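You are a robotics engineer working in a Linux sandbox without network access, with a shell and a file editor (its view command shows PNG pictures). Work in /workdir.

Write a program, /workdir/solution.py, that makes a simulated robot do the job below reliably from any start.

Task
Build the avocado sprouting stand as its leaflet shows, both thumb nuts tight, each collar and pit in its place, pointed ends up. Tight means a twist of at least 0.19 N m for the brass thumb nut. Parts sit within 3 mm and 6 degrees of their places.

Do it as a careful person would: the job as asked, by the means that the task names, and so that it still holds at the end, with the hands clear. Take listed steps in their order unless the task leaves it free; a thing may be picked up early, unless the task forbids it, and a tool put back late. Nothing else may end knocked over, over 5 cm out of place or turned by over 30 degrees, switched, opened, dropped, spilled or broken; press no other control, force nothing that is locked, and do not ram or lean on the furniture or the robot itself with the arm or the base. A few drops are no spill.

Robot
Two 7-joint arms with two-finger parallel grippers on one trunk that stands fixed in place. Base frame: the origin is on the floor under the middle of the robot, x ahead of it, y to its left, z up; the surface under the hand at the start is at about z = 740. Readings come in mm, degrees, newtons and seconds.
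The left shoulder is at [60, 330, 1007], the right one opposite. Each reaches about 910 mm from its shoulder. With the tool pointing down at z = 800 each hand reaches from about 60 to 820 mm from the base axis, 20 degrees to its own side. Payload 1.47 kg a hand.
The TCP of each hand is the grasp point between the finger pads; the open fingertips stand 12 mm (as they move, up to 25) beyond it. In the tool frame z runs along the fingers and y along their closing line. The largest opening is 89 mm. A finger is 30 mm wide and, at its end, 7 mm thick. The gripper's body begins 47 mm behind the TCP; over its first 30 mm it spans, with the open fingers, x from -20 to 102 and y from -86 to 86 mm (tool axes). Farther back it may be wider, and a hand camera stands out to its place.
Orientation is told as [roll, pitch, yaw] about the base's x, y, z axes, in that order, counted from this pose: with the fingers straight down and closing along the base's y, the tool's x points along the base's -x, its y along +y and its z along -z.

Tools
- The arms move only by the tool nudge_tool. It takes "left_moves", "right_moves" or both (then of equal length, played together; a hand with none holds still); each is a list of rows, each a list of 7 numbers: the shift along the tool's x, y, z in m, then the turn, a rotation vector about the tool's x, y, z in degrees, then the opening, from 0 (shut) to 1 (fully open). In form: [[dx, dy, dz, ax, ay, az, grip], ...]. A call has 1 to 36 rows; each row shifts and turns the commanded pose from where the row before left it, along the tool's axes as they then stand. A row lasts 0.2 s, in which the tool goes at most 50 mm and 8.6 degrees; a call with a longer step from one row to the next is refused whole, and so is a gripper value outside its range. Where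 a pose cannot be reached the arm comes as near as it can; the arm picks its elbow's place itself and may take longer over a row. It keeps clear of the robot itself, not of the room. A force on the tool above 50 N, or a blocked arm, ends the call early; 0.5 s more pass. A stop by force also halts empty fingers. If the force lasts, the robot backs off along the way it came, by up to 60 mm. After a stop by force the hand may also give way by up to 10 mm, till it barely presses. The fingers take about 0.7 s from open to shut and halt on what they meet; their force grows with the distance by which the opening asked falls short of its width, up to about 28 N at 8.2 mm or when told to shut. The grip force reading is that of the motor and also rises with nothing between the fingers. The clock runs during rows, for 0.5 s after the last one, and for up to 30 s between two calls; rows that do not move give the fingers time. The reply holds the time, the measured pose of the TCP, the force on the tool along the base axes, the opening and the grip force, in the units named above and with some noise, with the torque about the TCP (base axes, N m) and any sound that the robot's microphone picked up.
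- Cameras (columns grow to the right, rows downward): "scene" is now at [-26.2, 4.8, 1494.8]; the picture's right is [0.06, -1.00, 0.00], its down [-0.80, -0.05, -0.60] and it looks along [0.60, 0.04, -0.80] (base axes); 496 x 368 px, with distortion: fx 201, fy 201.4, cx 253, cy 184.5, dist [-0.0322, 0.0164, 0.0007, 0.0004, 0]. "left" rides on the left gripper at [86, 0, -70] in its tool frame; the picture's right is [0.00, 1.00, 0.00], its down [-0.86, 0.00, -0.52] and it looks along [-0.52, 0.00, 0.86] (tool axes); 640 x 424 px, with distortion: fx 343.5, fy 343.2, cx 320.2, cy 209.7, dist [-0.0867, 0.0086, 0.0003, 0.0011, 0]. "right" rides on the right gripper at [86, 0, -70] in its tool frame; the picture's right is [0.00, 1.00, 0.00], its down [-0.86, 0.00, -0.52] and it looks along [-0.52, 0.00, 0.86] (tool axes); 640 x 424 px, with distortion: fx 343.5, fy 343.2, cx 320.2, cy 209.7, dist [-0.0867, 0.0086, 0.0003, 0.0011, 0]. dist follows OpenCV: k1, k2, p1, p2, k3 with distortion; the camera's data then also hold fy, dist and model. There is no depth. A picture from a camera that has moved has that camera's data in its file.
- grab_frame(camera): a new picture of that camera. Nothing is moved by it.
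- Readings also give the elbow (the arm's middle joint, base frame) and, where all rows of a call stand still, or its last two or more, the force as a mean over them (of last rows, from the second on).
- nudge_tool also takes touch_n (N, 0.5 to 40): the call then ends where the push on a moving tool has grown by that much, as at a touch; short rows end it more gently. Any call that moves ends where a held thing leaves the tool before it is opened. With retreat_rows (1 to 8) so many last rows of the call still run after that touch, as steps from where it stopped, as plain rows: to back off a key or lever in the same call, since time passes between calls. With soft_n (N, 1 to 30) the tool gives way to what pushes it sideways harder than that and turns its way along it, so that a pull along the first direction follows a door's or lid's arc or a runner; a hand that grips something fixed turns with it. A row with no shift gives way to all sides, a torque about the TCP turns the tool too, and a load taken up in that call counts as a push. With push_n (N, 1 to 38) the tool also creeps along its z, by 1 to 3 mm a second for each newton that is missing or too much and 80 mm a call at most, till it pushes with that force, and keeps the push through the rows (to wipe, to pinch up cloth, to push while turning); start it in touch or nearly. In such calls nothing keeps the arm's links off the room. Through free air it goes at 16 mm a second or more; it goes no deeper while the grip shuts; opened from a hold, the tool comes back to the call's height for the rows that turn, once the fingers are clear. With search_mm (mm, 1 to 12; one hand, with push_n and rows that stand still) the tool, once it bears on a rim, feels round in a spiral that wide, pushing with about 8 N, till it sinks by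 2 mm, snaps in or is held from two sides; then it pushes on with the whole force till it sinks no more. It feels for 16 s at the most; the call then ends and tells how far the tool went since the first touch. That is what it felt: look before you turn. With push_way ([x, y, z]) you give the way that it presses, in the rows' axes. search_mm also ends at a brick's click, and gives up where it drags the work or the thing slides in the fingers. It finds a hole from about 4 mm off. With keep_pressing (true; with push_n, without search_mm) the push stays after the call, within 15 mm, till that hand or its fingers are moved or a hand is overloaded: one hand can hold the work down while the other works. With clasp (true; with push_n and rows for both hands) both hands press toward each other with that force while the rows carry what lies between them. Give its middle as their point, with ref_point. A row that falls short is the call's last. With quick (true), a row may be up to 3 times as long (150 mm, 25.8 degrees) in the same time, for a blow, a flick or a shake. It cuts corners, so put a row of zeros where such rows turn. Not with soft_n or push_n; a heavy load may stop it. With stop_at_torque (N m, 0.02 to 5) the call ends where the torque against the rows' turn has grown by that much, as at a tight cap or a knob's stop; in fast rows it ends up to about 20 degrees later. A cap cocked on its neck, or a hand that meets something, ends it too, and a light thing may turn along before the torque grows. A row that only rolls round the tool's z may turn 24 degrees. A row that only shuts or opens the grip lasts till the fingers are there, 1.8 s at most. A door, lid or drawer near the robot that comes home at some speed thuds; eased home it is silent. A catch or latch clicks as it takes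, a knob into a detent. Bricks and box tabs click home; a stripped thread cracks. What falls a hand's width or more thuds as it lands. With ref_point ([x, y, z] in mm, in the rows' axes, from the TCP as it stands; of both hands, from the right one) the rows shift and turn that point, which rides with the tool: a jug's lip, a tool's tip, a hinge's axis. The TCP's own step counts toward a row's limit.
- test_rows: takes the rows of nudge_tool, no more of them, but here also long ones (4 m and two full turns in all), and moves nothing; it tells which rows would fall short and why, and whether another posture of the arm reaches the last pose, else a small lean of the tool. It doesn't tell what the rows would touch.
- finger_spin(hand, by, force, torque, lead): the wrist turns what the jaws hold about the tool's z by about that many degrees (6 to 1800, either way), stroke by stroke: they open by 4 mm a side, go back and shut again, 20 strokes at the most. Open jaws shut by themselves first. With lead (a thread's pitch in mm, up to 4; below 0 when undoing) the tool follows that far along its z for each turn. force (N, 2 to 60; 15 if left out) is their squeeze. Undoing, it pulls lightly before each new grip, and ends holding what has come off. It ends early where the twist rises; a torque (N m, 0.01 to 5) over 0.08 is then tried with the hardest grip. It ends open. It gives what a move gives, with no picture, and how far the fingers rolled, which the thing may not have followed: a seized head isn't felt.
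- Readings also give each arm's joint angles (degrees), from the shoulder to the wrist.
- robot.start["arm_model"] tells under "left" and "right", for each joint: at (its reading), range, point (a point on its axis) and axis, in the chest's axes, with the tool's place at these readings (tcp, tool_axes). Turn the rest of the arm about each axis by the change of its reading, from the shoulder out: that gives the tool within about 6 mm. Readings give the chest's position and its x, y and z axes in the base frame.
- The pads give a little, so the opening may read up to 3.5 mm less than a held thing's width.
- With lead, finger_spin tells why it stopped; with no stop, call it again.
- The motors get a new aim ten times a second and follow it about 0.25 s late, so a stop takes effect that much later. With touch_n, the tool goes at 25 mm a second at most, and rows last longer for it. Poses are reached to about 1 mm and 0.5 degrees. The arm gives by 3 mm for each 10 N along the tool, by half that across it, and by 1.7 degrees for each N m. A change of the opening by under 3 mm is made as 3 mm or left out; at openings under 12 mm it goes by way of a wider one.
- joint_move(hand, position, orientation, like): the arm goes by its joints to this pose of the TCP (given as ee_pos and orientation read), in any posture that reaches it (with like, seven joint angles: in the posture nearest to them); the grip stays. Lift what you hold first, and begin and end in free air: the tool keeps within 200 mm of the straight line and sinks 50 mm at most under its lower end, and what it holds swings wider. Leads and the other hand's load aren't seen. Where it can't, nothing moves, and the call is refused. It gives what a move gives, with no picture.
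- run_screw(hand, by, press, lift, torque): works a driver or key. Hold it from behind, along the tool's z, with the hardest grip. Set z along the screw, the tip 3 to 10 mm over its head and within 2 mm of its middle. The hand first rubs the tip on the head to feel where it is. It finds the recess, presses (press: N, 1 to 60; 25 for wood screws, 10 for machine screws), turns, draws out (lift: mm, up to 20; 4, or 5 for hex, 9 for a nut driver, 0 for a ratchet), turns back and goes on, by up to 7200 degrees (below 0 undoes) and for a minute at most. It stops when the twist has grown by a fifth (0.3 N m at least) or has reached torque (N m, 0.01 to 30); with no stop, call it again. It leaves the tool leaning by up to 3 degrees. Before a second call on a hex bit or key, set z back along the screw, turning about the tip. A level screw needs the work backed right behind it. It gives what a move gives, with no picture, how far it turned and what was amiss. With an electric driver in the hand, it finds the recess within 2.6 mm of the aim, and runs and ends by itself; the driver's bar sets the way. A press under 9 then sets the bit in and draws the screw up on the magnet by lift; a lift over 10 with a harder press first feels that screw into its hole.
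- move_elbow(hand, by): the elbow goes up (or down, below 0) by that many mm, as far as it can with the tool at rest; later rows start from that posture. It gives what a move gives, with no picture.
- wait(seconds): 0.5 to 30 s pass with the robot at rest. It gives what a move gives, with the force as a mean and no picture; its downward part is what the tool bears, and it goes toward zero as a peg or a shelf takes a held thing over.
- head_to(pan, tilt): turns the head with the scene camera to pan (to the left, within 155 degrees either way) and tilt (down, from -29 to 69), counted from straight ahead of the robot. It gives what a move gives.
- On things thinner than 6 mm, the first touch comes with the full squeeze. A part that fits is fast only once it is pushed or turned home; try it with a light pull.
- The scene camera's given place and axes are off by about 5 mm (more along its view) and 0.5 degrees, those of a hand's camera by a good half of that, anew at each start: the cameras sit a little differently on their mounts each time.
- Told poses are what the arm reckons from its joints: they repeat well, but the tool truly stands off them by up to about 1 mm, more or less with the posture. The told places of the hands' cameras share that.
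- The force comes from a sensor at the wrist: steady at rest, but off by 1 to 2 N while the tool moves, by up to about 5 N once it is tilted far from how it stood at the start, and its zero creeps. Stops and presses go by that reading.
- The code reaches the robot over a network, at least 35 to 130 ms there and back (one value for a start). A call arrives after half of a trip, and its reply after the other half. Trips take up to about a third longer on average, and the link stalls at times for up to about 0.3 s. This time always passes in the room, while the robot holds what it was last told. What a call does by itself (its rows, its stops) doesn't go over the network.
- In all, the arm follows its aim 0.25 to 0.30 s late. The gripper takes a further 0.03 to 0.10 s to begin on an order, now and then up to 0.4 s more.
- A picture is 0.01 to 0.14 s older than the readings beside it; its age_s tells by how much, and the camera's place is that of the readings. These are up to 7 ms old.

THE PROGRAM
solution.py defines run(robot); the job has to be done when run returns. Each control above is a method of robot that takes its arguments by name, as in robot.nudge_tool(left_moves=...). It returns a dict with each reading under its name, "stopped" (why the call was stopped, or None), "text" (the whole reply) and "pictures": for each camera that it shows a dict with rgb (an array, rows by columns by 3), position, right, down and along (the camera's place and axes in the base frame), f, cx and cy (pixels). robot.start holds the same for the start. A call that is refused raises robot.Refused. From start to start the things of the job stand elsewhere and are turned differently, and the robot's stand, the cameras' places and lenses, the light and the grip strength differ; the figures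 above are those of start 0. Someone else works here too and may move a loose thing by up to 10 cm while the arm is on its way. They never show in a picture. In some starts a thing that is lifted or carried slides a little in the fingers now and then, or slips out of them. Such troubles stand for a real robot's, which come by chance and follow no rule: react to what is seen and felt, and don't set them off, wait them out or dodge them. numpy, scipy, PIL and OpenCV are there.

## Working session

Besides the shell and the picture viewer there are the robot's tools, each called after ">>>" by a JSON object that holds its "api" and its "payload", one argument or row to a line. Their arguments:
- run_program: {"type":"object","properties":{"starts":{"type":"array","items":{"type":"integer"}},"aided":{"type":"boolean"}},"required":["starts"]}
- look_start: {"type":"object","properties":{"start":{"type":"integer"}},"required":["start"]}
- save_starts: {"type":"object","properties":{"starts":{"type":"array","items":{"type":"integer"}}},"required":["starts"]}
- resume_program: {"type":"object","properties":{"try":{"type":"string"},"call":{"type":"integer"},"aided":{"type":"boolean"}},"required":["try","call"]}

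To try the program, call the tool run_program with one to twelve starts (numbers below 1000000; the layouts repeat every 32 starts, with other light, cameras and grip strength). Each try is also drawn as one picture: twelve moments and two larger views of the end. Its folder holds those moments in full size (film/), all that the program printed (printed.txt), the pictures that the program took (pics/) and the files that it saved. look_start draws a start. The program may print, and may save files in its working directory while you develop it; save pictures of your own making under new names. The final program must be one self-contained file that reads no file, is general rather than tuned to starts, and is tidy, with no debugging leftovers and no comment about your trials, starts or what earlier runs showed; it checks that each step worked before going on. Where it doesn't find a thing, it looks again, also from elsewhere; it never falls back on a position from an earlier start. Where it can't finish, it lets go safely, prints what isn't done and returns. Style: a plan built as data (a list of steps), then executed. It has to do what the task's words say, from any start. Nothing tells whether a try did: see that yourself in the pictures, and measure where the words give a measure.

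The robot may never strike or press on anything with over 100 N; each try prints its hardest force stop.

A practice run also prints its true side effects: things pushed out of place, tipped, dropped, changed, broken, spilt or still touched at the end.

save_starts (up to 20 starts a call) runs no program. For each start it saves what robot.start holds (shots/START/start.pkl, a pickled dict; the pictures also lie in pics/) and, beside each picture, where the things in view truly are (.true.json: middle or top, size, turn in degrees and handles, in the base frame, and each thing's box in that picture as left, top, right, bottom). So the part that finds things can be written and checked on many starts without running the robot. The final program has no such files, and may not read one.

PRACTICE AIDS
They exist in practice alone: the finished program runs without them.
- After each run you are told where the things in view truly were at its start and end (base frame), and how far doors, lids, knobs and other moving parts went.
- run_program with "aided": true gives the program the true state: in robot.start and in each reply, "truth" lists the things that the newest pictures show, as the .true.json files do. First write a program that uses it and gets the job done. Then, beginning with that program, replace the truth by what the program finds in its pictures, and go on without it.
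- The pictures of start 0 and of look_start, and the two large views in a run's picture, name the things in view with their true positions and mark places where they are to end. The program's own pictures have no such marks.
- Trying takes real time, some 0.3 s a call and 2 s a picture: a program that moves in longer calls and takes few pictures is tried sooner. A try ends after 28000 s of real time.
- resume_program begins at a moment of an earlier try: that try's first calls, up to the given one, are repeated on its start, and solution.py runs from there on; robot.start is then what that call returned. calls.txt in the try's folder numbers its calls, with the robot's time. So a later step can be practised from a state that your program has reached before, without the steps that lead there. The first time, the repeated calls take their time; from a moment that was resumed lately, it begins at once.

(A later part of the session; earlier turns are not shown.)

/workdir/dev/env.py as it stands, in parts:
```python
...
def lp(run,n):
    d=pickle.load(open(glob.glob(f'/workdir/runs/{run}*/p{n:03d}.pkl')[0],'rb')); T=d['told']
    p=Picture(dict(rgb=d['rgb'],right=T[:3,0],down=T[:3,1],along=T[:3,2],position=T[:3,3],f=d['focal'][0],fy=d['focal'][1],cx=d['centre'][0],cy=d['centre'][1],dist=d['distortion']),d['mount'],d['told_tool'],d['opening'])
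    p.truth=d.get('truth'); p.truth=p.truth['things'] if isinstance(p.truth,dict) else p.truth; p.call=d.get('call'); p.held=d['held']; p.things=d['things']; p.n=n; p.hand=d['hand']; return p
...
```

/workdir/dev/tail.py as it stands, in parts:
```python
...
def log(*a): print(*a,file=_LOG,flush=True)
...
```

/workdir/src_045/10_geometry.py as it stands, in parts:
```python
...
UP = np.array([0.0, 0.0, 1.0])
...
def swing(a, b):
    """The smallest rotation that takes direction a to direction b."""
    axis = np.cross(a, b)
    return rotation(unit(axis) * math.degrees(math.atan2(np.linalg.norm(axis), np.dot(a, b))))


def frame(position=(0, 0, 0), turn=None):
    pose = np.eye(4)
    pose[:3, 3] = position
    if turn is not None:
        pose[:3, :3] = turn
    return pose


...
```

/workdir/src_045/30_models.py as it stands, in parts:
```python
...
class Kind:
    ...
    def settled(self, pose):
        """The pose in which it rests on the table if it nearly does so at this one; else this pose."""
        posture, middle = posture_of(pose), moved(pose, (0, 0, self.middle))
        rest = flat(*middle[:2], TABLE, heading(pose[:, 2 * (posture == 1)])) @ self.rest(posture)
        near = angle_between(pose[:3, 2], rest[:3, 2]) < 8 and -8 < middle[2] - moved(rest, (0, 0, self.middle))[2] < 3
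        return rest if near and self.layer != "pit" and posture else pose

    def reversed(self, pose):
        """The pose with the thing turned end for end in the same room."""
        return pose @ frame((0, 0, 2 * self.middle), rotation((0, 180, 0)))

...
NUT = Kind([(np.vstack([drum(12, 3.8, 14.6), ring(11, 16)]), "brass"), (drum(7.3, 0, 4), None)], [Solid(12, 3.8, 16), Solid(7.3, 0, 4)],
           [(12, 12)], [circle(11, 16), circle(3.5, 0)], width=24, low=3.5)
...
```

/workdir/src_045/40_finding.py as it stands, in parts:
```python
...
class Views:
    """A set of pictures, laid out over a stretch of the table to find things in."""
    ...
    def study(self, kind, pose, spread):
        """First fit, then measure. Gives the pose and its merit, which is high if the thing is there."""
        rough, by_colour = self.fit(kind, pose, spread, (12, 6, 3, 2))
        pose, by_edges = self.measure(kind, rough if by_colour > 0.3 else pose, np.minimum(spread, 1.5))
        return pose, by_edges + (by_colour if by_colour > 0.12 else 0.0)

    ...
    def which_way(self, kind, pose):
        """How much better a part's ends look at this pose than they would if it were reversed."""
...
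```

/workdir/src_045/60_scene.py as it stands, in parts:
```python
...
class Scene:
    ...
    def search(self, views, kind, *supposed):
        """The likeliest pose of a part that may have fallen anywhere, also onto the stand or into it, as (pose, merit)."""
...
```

View /workdir/pics/m.png

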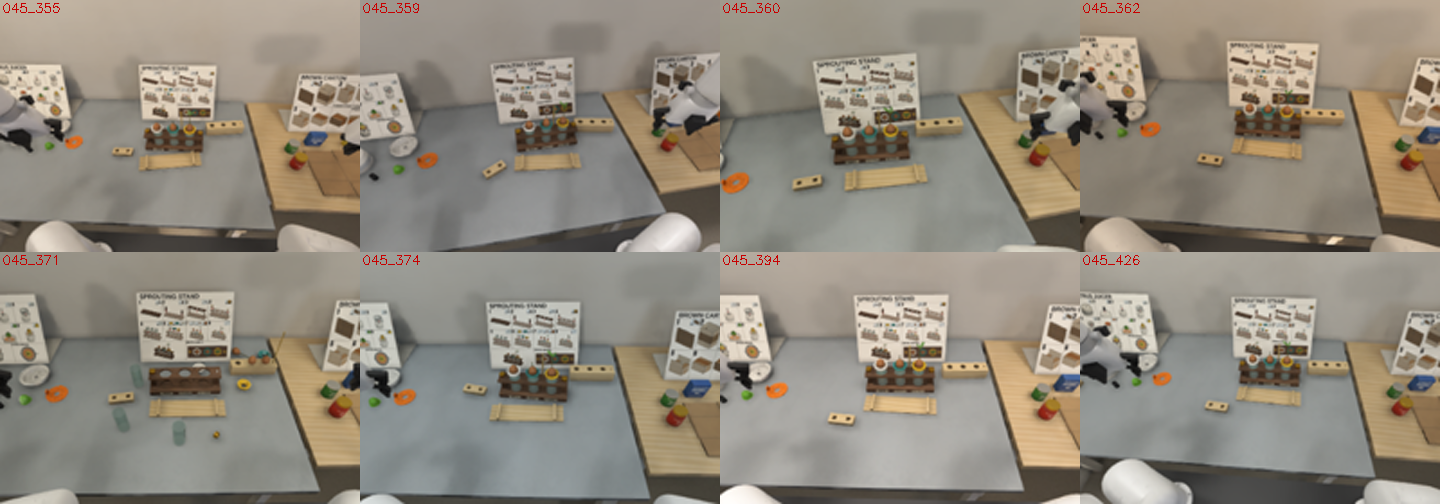

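```bash
cd /workdir && awk '/^STEP 4/{f=1} f' runs/045_start371/log.txt | grep -v "    hold\|    meas\|  #" | cut -c1-170 | head -70
```

```text
STEP 4 the thumb nut at the IN LEAF end t349.6 cpu 24
  MOVE NUT [642.4 396.  739.5] left final=False to [ 400. -120.  740.] cost 26 [180.   0.   0.] c0 [120.   0.   0.] c0
    study NUT p[37] ag1.62 at[642.  396.8 739.5] d[-0.5  0.9  0. ] r[-0.  0.  0.]
    study NUT p[38] ag1.62 at[642.2 397.  739.5] d[0.3 0.2 0. ] r[ 0.  0. -0.]
TROUBLE the part slipped out of the fingers
STOCK [('LEAFLET', 804, -11, 740), ('LEAFLET', 802, 844, 740), ('BASE', 638, -5, 740), ('HOLDER', 571, 256, 740), ('RACK', 732, -310, 740), ('bare', 732, -301, 788), ('sp
    study NUT p[48, 49, 50] ag0.90 at[632.9 295.8 740.6] d[ 0.8 -0.2  0.5] r[0.1 0.1 0. ]
    study NUT p[48, 49, 50] ag0.82 at[632.7 294.  756.3] d[ 0.5 -2.   0.2] r[ 0.  -0.1 -0. ]
    study NUT p[48, 49, 50] ag0.90 at[632.9 295.8 740.6] d[-0.  0.  0.] r[ 0.  0. -0.]
    study NUT p[48, 49, 50] ag0.96 at[633.4 293.5 743.4] d[-0.  -2.   2.8] r[-4.4 -7.9  0. ]
    study NUT p[48, 49, 50] ag1.57 at[632.8 305.  751.5] d[-0.   0.   0.1] r[-0.  -0.  -0.2]
    study NUT p[48, 49, 50] ag1.36 at[631.3 285.7 752. ] d[-0.3  0.5  0.2] r[ 0.2 -0.1 -3.1]
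    study NUT p[48, 49, 50] ag1.55 at[632.8 305.  752. ] d[-0.   0.1 -0. ] r[-0.  0. -0.]
    study NUT p[48, 49, 50] ag1.53 at[632.8 305.  751.5] d[ 0.   0.  -0.4] r[-1.1  0.1  0. ]
    study NUT p[48, 49, 50] ag0.90 at[632.9 295.8 740.6] d[0.8 1.9 0.4] r[0.1 0.1 0. ]
    study NUT p[48, 49, 50] ag0.81 at[632.7 293.9 756.4] d[0.6 0.1 0.2] r[ 0.1 -0.1 -0. ]
    study NUT p[48, 49, 50] ag0.90 at[632.9 295.8 740.6] d[-0.  0.  0.] r[ 0.  0. -0.]
    study NUT p[48, 49, 50] ag1.00 at[633.9 296.3 740.8] d[0.5 0.4 0.2] r[ 3.1 -8.2  0.1]
EXAMINED NUT True  [632.8 305.  752. ] [-0.1 -1.   0. ] 
  MOVE NUT [632.8 305.  752. ] left final=False to [ 393. -127.  752.] cost 92 [-94.  -0. -10.] c4 [45.  0. -0.] c2
    study NUT p[51] ag1.73 at[632.7 305.2 751.9] d[-0.1  0.1 -0.1] r[-0.   0.   0.6]
    study NUT p[52] ag1.70 at[633.  305.4 752.7] d[0.2 0.2 0.9] r[-0.   0.  -1.8]
    home [ 400.5 -119.5  760.9]
LOWER NUT True pecks 0 [ 0.4 -0.5 10.6] tilt 0.2
    study NUT p[55, 56, 57] ag1.55 at[ 389.3 -122.4  752.2] d[-4.1  5.1  0.2] r[ 0.1 -0.1 -0.2]
    study NUT p[55, 56, 57] ag1.34 at[ 403.4 -109.1  752.5] d[-4.1  4.5  0.5] r[-0.4  0.4 -2.2]
    study NUT p[55, 56, 57] ag1.28 at[ 403.6 -109.2  752. ] d[ 0.2 -0.1  0. ] r[-0.   0.   0.3]
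    study NUT p[55, 56, 57] ag1.43 at[ 403.3 -109.2  752.2] d[-0.1 -0.1  0.4] r[-1.5  1.6 -0.2]
    study NUT p[55, 56, 57] ag1.49 at[ 389.3 -122.5  752.2] d[-0.2 -0.1 -0. ] r[-0.1  0.1  1.3]
    study NUT p[55, 56, 57] ag1.21 at[ 403.7 -108.8  753.1] d[ 0.  -0.3  0.2] r[-0.2  0.2  0.4]
    study NUT p[55, 56, 57] ag1.27 at[ 403.5 -109.2  752. ] d[-0.2 -0.3  0. ] r[-0.   0.  -1.4]
    study NUT p[55, 56, 57] ag1.43 at[ 403.3 -109.2  752.2] d[-0.4 -0.3  0.4] r[-1.6  1.6 -1.9]
    study NUT p[55, 56, 57] ag0.71 at[ 395.5 -115.1  741.1] d[-1.8 -0.3  0.6] r[ 0.   0.1 -0. ]
    study NUT p[55, 56, 57] ag0.68 at[ 395.  -116.5  756.6] d[-2.3 -1.7  0.1] r[-0. -0.  0.]
    study NUT p[55, 56, 57] ag0.69 at[ 395.5 -115.2  741.1] d[-0.1 -0.1  0. ] r[ 0.  0. -0.]
    study NUT p[55, 56, 57] ag0.84 at[ 395.5 -117.6  743.2] d[ 0.3 -1.7  2.1] r[-13.2   5.9   0.2]
    study NUT p[55, 56, 57] ag1.46 at[ 403.3 -109.2  752.3] d[0.  0.  0.1] r[ 0. -0. -0.]
    study NUT p[55, 56, 57] ag1.54 at[ 389.3 -122.4  752.1] d[ 0.4  0.3 -0.7] r[ 2.2 -2.3  2.5]
EXAMINED NUT True  [ 403.3 -109.2  752.3] [-0.7 -0.7  0. ] 
  MOVE NUT [ 403.3 -109.2  752.3] left final=False to [ 400. -120.  750.] cost 58 [ 43. -28.  -0.] c8 [144.  60.  -0.] c25
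    study NUT p[58] ag1.55 at[ 402.8 -110.3  752.8] d[-0.5 -1.2  0.5] r[-0.2  0.3  2.2]
    study NUT p[59] ag1.37 at[ 400.6 -113.1  752.9] d[-2.9 -3.8  0.6] r[-0.2  0.1 -2.5]
TROUBLE the part has shifted
  MOVE NUT [ 403.3 -109.2  752.3] left final=False to [ 400. -120.  750.] cost 58 [ 43. -28.  -0.] c8 [144.  60.  -0.] c25
    study NUT p[60] ag1.46 at[ 402.8 -110.5  752.8] d[-0.5 -1.3  0.5] r[-0.2  0.3  1.6]
    study NUT p[61] ag1.35 at[ 400.8 -112.8  752.9] d[-2.7 -3.5  0.6] r[-0.2  0.1 -2.9]
TROUBLE the part has shifted
  MOVE NUT [ 403.3 -109.2  752.3] left final=False to [ 400. -120.  750.] cost 58 [ 43. -28.  -0.] c8 [144.  60.  -0.] c25
    study NUT p[62] ag1.40 at[ 402.7 -110.3  752.8] d[-0.5 -1.2  0.5] r[-0.2  0.3  2.5]
    study NUT p[63] ag1.34 at[ 400.5 -113.2  752.8] d[-2.9 -3.9  0.5] r[-0.2  0.1 -2.8]
TROUBLE the part has shifted
  MOVE NUT [ 403.3 -109.2  752.3] left final=False to [ 400. -120.  750.] cost 58 [ 43. -28.  -0.] c8 [144.  60.  -0.] c25
    study NUT p[64] ag1.53 at[ 402.7 -110.2  752.7] d[-0.6 -1.1  0.4] r[-0.1  0.3  2.2]
    study NUT p[65] ag1.33 at[ 400.6 -113.1  753. ] d[-2.9 -3.8  0.7] r[-0.2  0.1 -2.4]
TROUBLE the part has shifted
  MOVE NUT [ 403.3 -109.2  752.3] left final=False to [ 400. -120.  750.] cost 58 [ 43. -28.  -0.] c8 [144.  60.  -0.] c25
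    study NUT p[66] ag1.46 at[ 402.9 -110.2  752.7] d[-0.3 -1.1  0.4] r[-0.2  0.3  2.4]
    study NUT p[67] ag1.36 at[ 400.5 -113.   753. ] d[-2.9 -3.7  0.7] r[-0.2  0.1 -2.6]
TROUBLE the part has shifted
  MOVE NUT [ 403.3 -109.2  752.3] left final=False to [ 400. -120.  750.] cost 58 [ 43. -28.  -0.] c8 [144.  60.  -0.] c25
    study NUT p[68] ag1.49 at[ 402.9 -110.3  752.6] d[-0.3 -1.2  0.3] r[-0.1  0.3  3.5]
    study NUT p[69] ag1.33 at[ 400.7 -112.7  752.9] d[-2.8 -3.4  0.7] r[-0.2  0.1 -2.7]
TROUBLE the part has shifted
  MOVE NUT [ 403.3 -109.2  752.3] left final=False to [ 400. -120.  750.] cost 58 [ 43. -28.  -0.] c8 [144.  60.  -0.] c25
    study NUT p[70] ag1.46 at[ 402.7 -110.5  752.6] d[-0.6 -1.4  0.3] r[-0.1  0.2  1.8]
    study NUT p[71] ag1.33 at[ 400.6 -112.9  752.9] d[-2.8 -3.6  0.6] r[-0.2  0.1 -2.2]
TROUBLE the part has shifted
  MOVE NUT [ 403.3 -109.2  752.3] left final=False to [ 400. -120.  750.] cost 58 [ 43. -28.  -0.] c8 [144.  60.  -0.] c25
    study NUT p[72] ag1.59 at[ 402.7 -110.4  752.7] d[-0.5 -1.3  0.4] r[-0.1  0.3  3.1]
    study NUT p[73] ag1.37 at[ 400.6 -112.9  752.8] d[-2.9 -3.6  0.5] r[-0.2  0.1 -2.7]
```

```bash
cd /workdir; sed -n 95,147p src/40_finding.py; sed -n 209,280p src/40_finding.py; grep -n "flat" src/20_picture.py; python dev/crop.py 045_start371 4 30 320 55:395,-117,752 56:395,-117,752 57:395,-117,752 58:395,-117,752 59:395,-117,752 48:633,297,752 49:633,297,752 50:633,297,752 >/dev/null 2>&1
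```

```text
        seen = np.array([p.sample(mask, at) for p, mask, at in zip(self.pictures, self.masks, pixels)])
        values = np.array([p.sample(p.layer(layer), at) for p, at in zip(self.pictures, pixels)])
        return (seen * values).sum(0) / (seen.sum(0) + 0.2)

    def unscreened(self, edge_sets, picture, pose):
        """A thing's edges, but for those that other things screen from the camera."""
        points = moved(pose, np.vstack([edges.points for edges in edge_sets]))
        sight = (points + np.arange(8, 260, 5.0)[:, None, None] * unit(picture.eye - points)).reshape(-1, 3)
        x, y, z = np.ascontiguousarray(sight.T)
        free = np.ones(len(sight), bool)
        for thing in self.screens:
            for solid, (low, high) in zip(thing.kind.solids, thing.bounds()):
                near = (x > low[0] - 2) & (x < high[0] + 2) & (y > low[1] - 2) & (y < high[1] + 2) & (z < high[2] + 2)
                if near.any():
                    free[near] &= solid.distances(sight[near], thing.pose) > 2
        free = free.reshape(-1, max(len(points), 1)).all(0)[:len(points)]
        ends = np.cumsum([len(edges.points) for edges in edge_sets])
        return [edges.where(keep) for edges, keep in zip(edge_sets, np.split(free, ends))]

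    def fitting(self, kind, edges_of, pose, spread):
        """A fit of a thing near a pose, in the nearest pictures that show it; spread is in the robot's axes."""
        middle = moved(pose, (0, 0, kind.middle))

        def place(x):
            trial = frame(middle) @ offset(x) @ frame(-middle) @ pose
            return trial if kind.sides else frame(trial[:3, 3], swing(pose[:3, 2], trial[:3, 2]) @ pose[:3, :3])

        showing = [i for i, p in enumerate(self.pictures) if p.sample(p.clear, p.pixels(moved(pose, kind.cloud))).mean() > 0.1]
        showing = sorted(showing or [0], key=lambda i: np.linalg.norm(self.pictures[i].eye - middle))[:5]
        return Fit([self.pictures[i] for i in showing], lambda picture, at: self.unscreened(edges_of(picture, at), picture, at),
                   place, spread, [self.masks[i] for i in showing])

    def fit(self, kind, pose, spread=(10, 10, 0.3, 0.01, 0.01, 10), reaches=(8, 4, 2)):
        """Fit a thing's outline near a pose. Gives the pose and the share of edges that agree."""
        fit = self.fitting(kind, kind.outline, pose, spread).follow(reaches)
        return fit.pose, fit.agreement

    def measure(self, kind, pose, spread):
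        """Like fit, but finely, by all of the thing's edges."""
        fit = self.fitting(kind, kind.all_edges, pose, spread).pin_down()
        return fit.pose, fit.agreement

    def study(self, kind, pose, spread):
        """First fit, then measure. Gives the pose and its merit, which is high if the thing is there."""
        rough, by_colour = self.fit(kind, pose, spread, (12, 6, 3, 2))
        pose, by_edges = self.measure(kind, rough if by_colour > 0.3 else pose, np.minimum(spread, 1.5))
        return pose, by_edges + (by_colour if by_colour > 0.12 else 0.0)

    def as_supposed(self, kind, pose):
        """Study a thing with its height and lean as supposed, unless it clearly looks otherwise."""
        tight, free = (self.study(kind, kind.settled(pose), spread) for spread in ((3, 3, 0.02, 0.02, 0.02, 4), (5, 5, 6, 8, 8, 8)))
        return free if free[1] > tight[1] + 0.1 and np.vstack(kind.shape(free[0]))[:, 2].min() > TABLE - 3 else tight

    def lying_poses(self, kind, foot=TABLE):
        """Where a part may be lying on its side, each as (pose, merit); a pit's shoot and root tell which way it points."""
        pit = kind.layer == "pit"
        halves = 16 if pit else (np.ptp(kind.pieces[0][0][:, 2]) / 2, max(kind.width / 2, 4.5))
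        fits = []
        for score, guess in self.guesses(kind.layer, [(kind.width / 2, halves)], foot, 3, (0,) if pit else BOARD_YAWS):
            yaws = range(0, 360, 45) if pit else (0, 180)
            if len(kind.solids) > 3:
                belly = moved(guess, (0, 0, PIT_BELLY))
                root, stem = (np.linspace(*np.sort(solid.corners[[0, -1], 2]), 12)[2:, None] - PIT_BELLY for solid in kind.solids[3:5])
                yaws = [max(range(0, 360, 3), key=lambda yaw: 2 * self.mean("stem", belly + stem * compass(yaw)).sum()
                            + self.mean("root", belly + root * compass(yaw)).sum())]
            pose, agreement = max((self.fit(kind, guess @ flat(0, 0, 0, yaw) @ kind.rest(1), (10, 10, 3, 8, 8, 8)) for yaw in yaws), key=second)
            fits.append((pose, score * agreement))
        return fits

    def which_way(self, kind, pose):
        """How much better a part's ends look at this pose than they would if it were reversed."""
        ends = moved(pose, [ring(2, z, count=6) for z in (0, kind.height)])
        if kind is NUT:
            up = [(picture.eye - ends[0, 0]) @ pose[:3, 2] > 0 for picture in self.pictures]
            holes = [np.mean(p.sample(p.layer("black"), p.pixels(ends[int(top)]))) for p, top in zip(self.pictures, up)]
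            return float(np.mean([(0.3 - hole) * (1 if top else -1) for hole, top in zip(holes, up)]))
        return self.open_end(pose) if kind is VASE else 0.0

    def open_end(self, pose):
        """How much a vase's mouth looks paler and its foot as dark as its middle, where one sees through one wall and two."""
        votes, disc = [], np.vstack([ring(radius, 0, count=12) for radius in (4, 9, 14)])
        for picture, mask in zip(self.pictures, self.masks):
            for z, sign in ((0, 1), (VASE_HEIGHT, -1)):
                pixels = picture.pixels(moved(pose, [disc + z * UP, disc + VASE_HEIGHT / 2 * UP]))
                end, middle = np.median(picture.sample(picture.layer("tint"), pixels), axis=1)
                slant = abs(unit(picture.eye - moved(pose, z * UP)) @ pose[:3, 2])
                if 0.38 < slant < 0.88 and picture.sample(mask, pixels).min() > 0.5 and min(end, middle) > 0.055:
                    votes.append(sign * np.clip(end / middle - 0.85, -0.15, 0.15))
        return float(sum(votes))

    def resting_poses(self, kind, foot):
        """How a part may have come to rest on a level."""
        if kind is RAIL:
            return self.find_rail() if foot == TABLE else []
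        return best_of(self.lying_poses(kind, foot), 0.1) + (self.find(kind, foot, least=0.15) if kind.stands or kind is POST else [])

    def leaning_stake(self, base):
        """The stake as it may lean in the rail's hole with its tip on the base, as (pose, merit)."""
        depth = RAIL_TOP - RAIL_THICKNESS / 2 - BASE_HEIGHT
        hole = base @ frame((*STAKE_SPOT, BASE_HEIGHT + depth))
        poses = [hole @ flat(0, 0, 0, yaw) @ frame(turn=rotation((0, 10, 0))) @ frame((0, 0, -depth - 1)) for yaw in range(0, 360, 30)]
        return max((self.study(STAKE, pose, (1, 1, 0.3, 8, 8, 8)) for pose in poses), key=second)

    def tumbled(self, kind, pose):
        """The pose that fits a pit best if it is turned every way about its belly."""
        belly = frame(moved(pose, (0, 0, PIT_BELLY)))
        ways = [flat(0, 0, 0, yaw) @ frame(turn=rotation((0, lean, 0))) for lean in (30, 70, 110, 150) for yaw in range(0, 360, 60)]
        return max((self.fit(kind, belly @ way @ frame((0, 0, -PIT_BELLY)), (3, 3, 3, 12, 12, 12)) for way in ways), key=second)[0]

    def likeliest(self, kind, poses):
        """The pose near one of these, or near its reverse, that the pictures bear out best, with its merit."""
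        fits = [(np.eye(4), 0.0)]
        for pose in poses:
            ways = [pose] if kind is RAIL or tilt(pose) < 45 < kind.height else [pose, kind.reversed(pose)]
            if len(ways) == 2 and tilt(pose) < 45:
                ways[1] = shifted(ways[1], (kind.height - 2 * kind.middle) * UP)
            ways = [self.study(kind, way, (3, 3, 0.3, 0.3, 0.3, 4)) for way in ways]
            fits.append(self.as_supposed(kind, max(ways, key=lambda way: way[1] + self.which_way(kind, way[0]))[0]))
        pose, merit = max(fits, key=second)
        if kind.layer == "pit" and 0.6 < merit < CLEARLY:
            fits.append(self.as_supposed(kind, self.tumbled(kind, pose)))
        if kind.height < 30 and merit > 0.6 and kind is not RAIL and abs(wrap(tilt(pose), 90)) > 2:
            ways = [self.study(kind, way, (2, 2, 2, 3, 3, 3)) for way in (pose, kind.reversed(pose))]
            return max(ways, key=lambda way: way[1] + self.which_way(kind, way[0]))
        return max(fits, key=second)
34:    def flat(self):
```

View /workdir/pics/m.png

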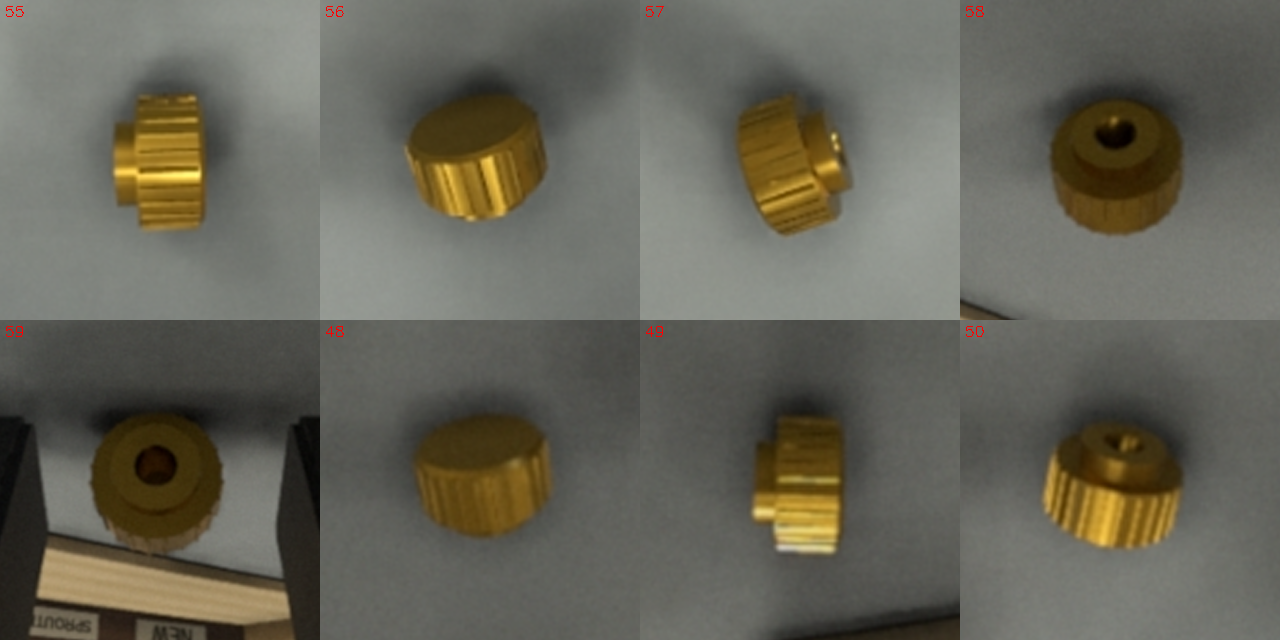

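```bash
cd /workdir && cat > dev/t_lying.py <<'E'
import re
exec(open('/workdir/dev/env.py').read())
for f in sorted(glob.glob('/workdir/runs/0[2-9]*/log.txt')):
    run=f.split('/')[-2]; ps=None
    for l in open(f):
        m=re.search(r'study NUT p\[(\d+), (\d+), (\d+)\]',l)
        if m: ps=[int(x) for x in m.groups()]
        if l.startswith('EXAMINED NUT True') and ps:
            a,z=[np.array(x.split(),float) for x in re.findall(r'\[([^\]]*)\]',l)[:2]]
            if abs(z[2])<.7 and os.path.exists(f'/workdir/runs/{run}/p{ps[0]:03d}.pkl'):
                T=NUT.settled(frame(a,swing(UP,z))); V=Views([lp(run,n) for n in ps],*[(c-100,c+100) for c in a[:2]])
                W=[V.study(NUT,w,(3,3,.3,.3,.3,4)) for w in (T,NUT.reversed(T))]; F=[V.study(NUT,w[0],(2,2,2,3,3,3)) for w in W]
                print(run,ps[0],'taken/reversed tight %.2f %.2f free %.2f %.2f vote %.2f %.2f'%(W[0][1],W[1][1],F[0][1],F[1][1],*[V.which_way(NUT,w[0]) for w in W]))
E
timeout 300 python dev/t_lying.py; sed -n 34,37p src/20_picture.py; grep -n "def posture_of" -A4 src/*.py
```

```text
020_start176 39 taken/reversed tight 1.02 1.08 free 1.05 1.14 vote 0.29 -0.25
024_start188 75 taken/reversed tight 1.57 1.17 free 1.64 1.30 vote 0.29 -0.20
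026_start232 66 taken/reversed tight 0.96 1.14 free 0.98 0.98 vote 0.12 -0.34
026_start232 72 taken/reversed tight 1.26 1.39 free 1.30 1.40 vote 0.35 -0.20
026_start232 79 taken/reversed tight 1.56 1.20 free 1.58 1.23 vote 0.05 0.17
026_start232 86 taken/reversed tight 1.49 1.14 free 1.49 1.25 vote 0.09 0.01
031_start254 1 taken/reversed tight 1.25 1.52 free 1.27 1.55 vote 0.34 -0.03
039_start321 77 taken/reversed tight 1.51 1.28 free 1.71 1.38 vote 0.33 0.07
045_start362 43 taken/reversed tight 1.20 0.86 free 1.18 0.90 vote 0.25 0.04
045_start362 55 taken/reversed tight 1.64 1.30 free 1.69 1.30 vote -0.25 0.31
045_start371 48 taken/reversed tight 1.58 1.36 free 1.54 1.47 vote 0.12 0.17
045_start371 55 taken/reversed tight 1.33 1.54 free 1.45 1.53 vote 0.39 -0.17
    def flat(self):
        """Whether it looks so nearly level that it cannot tell how far off a thing is."""
        return self.told[2, 2] > -0.6

src/10_geometry.py:91:def posture_of(pose):
src/10_geometry.py-92-    """0 for a part that stands, 1 for one on its side, 2 for one upside down."""
src/10_geometry.py-93-    return round(tilt(pose) / 90)
src/10_geometry.py-94-
src/10_geometry.py-95-
```

```bash
cd /workdir && wc -l src/* && cat dev/build.sh && cat dev/ed.py
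```

```text
    12 src/00_head.py
    40 src/05_sizes.py
   124 src/10_geometry.py
   254 src/20_picture.py
    49 src/25_colour.py
   207 src/30_models.py
    47 src/35_calibration.py
   280 src/40_finding.py
   181 src/50_hand.py
   265 src/60_scene.py
   462 src/70_planning.py
   225 src/75_looking.py
   434 src/80_building.py
    52 src/90_plan.py
  2632 total
#!/bin/bash
# build.sh [dev [extra python]]
cd /workdir; python - "$@" <<'P'
import glob,sys
parts=[open(f).read().strip('\n') for f in sorted(glob.glob('src/*.py'))]
s=parts[0]+'\n\n'+'\n\n\n'.join(parts[1:])+'\n'
if len(sys.argv)>1: s+=open('dev/tail.py').read()+'\n'+'\n'.join(sys.argv[2:])+'\n'
compile(s,'solution.py','exec'); open('solution.py','w').write(s); print(len(s.splitlines()),'lines')
P
def sub(f,a,b,n=1):
    f=[x for x in __import__('glob').glob('/workdir/src/*.py') if x.split('/')[-1].startswith(f)][0] if not f.startswith(('/','dev')) else f
    s=open(f).read(); assert s.count(a)>=1,(f,a); assert n==0 or s.count(a)==1,('many',f,a); open(f,'w').write(s.replace(a,b))
```

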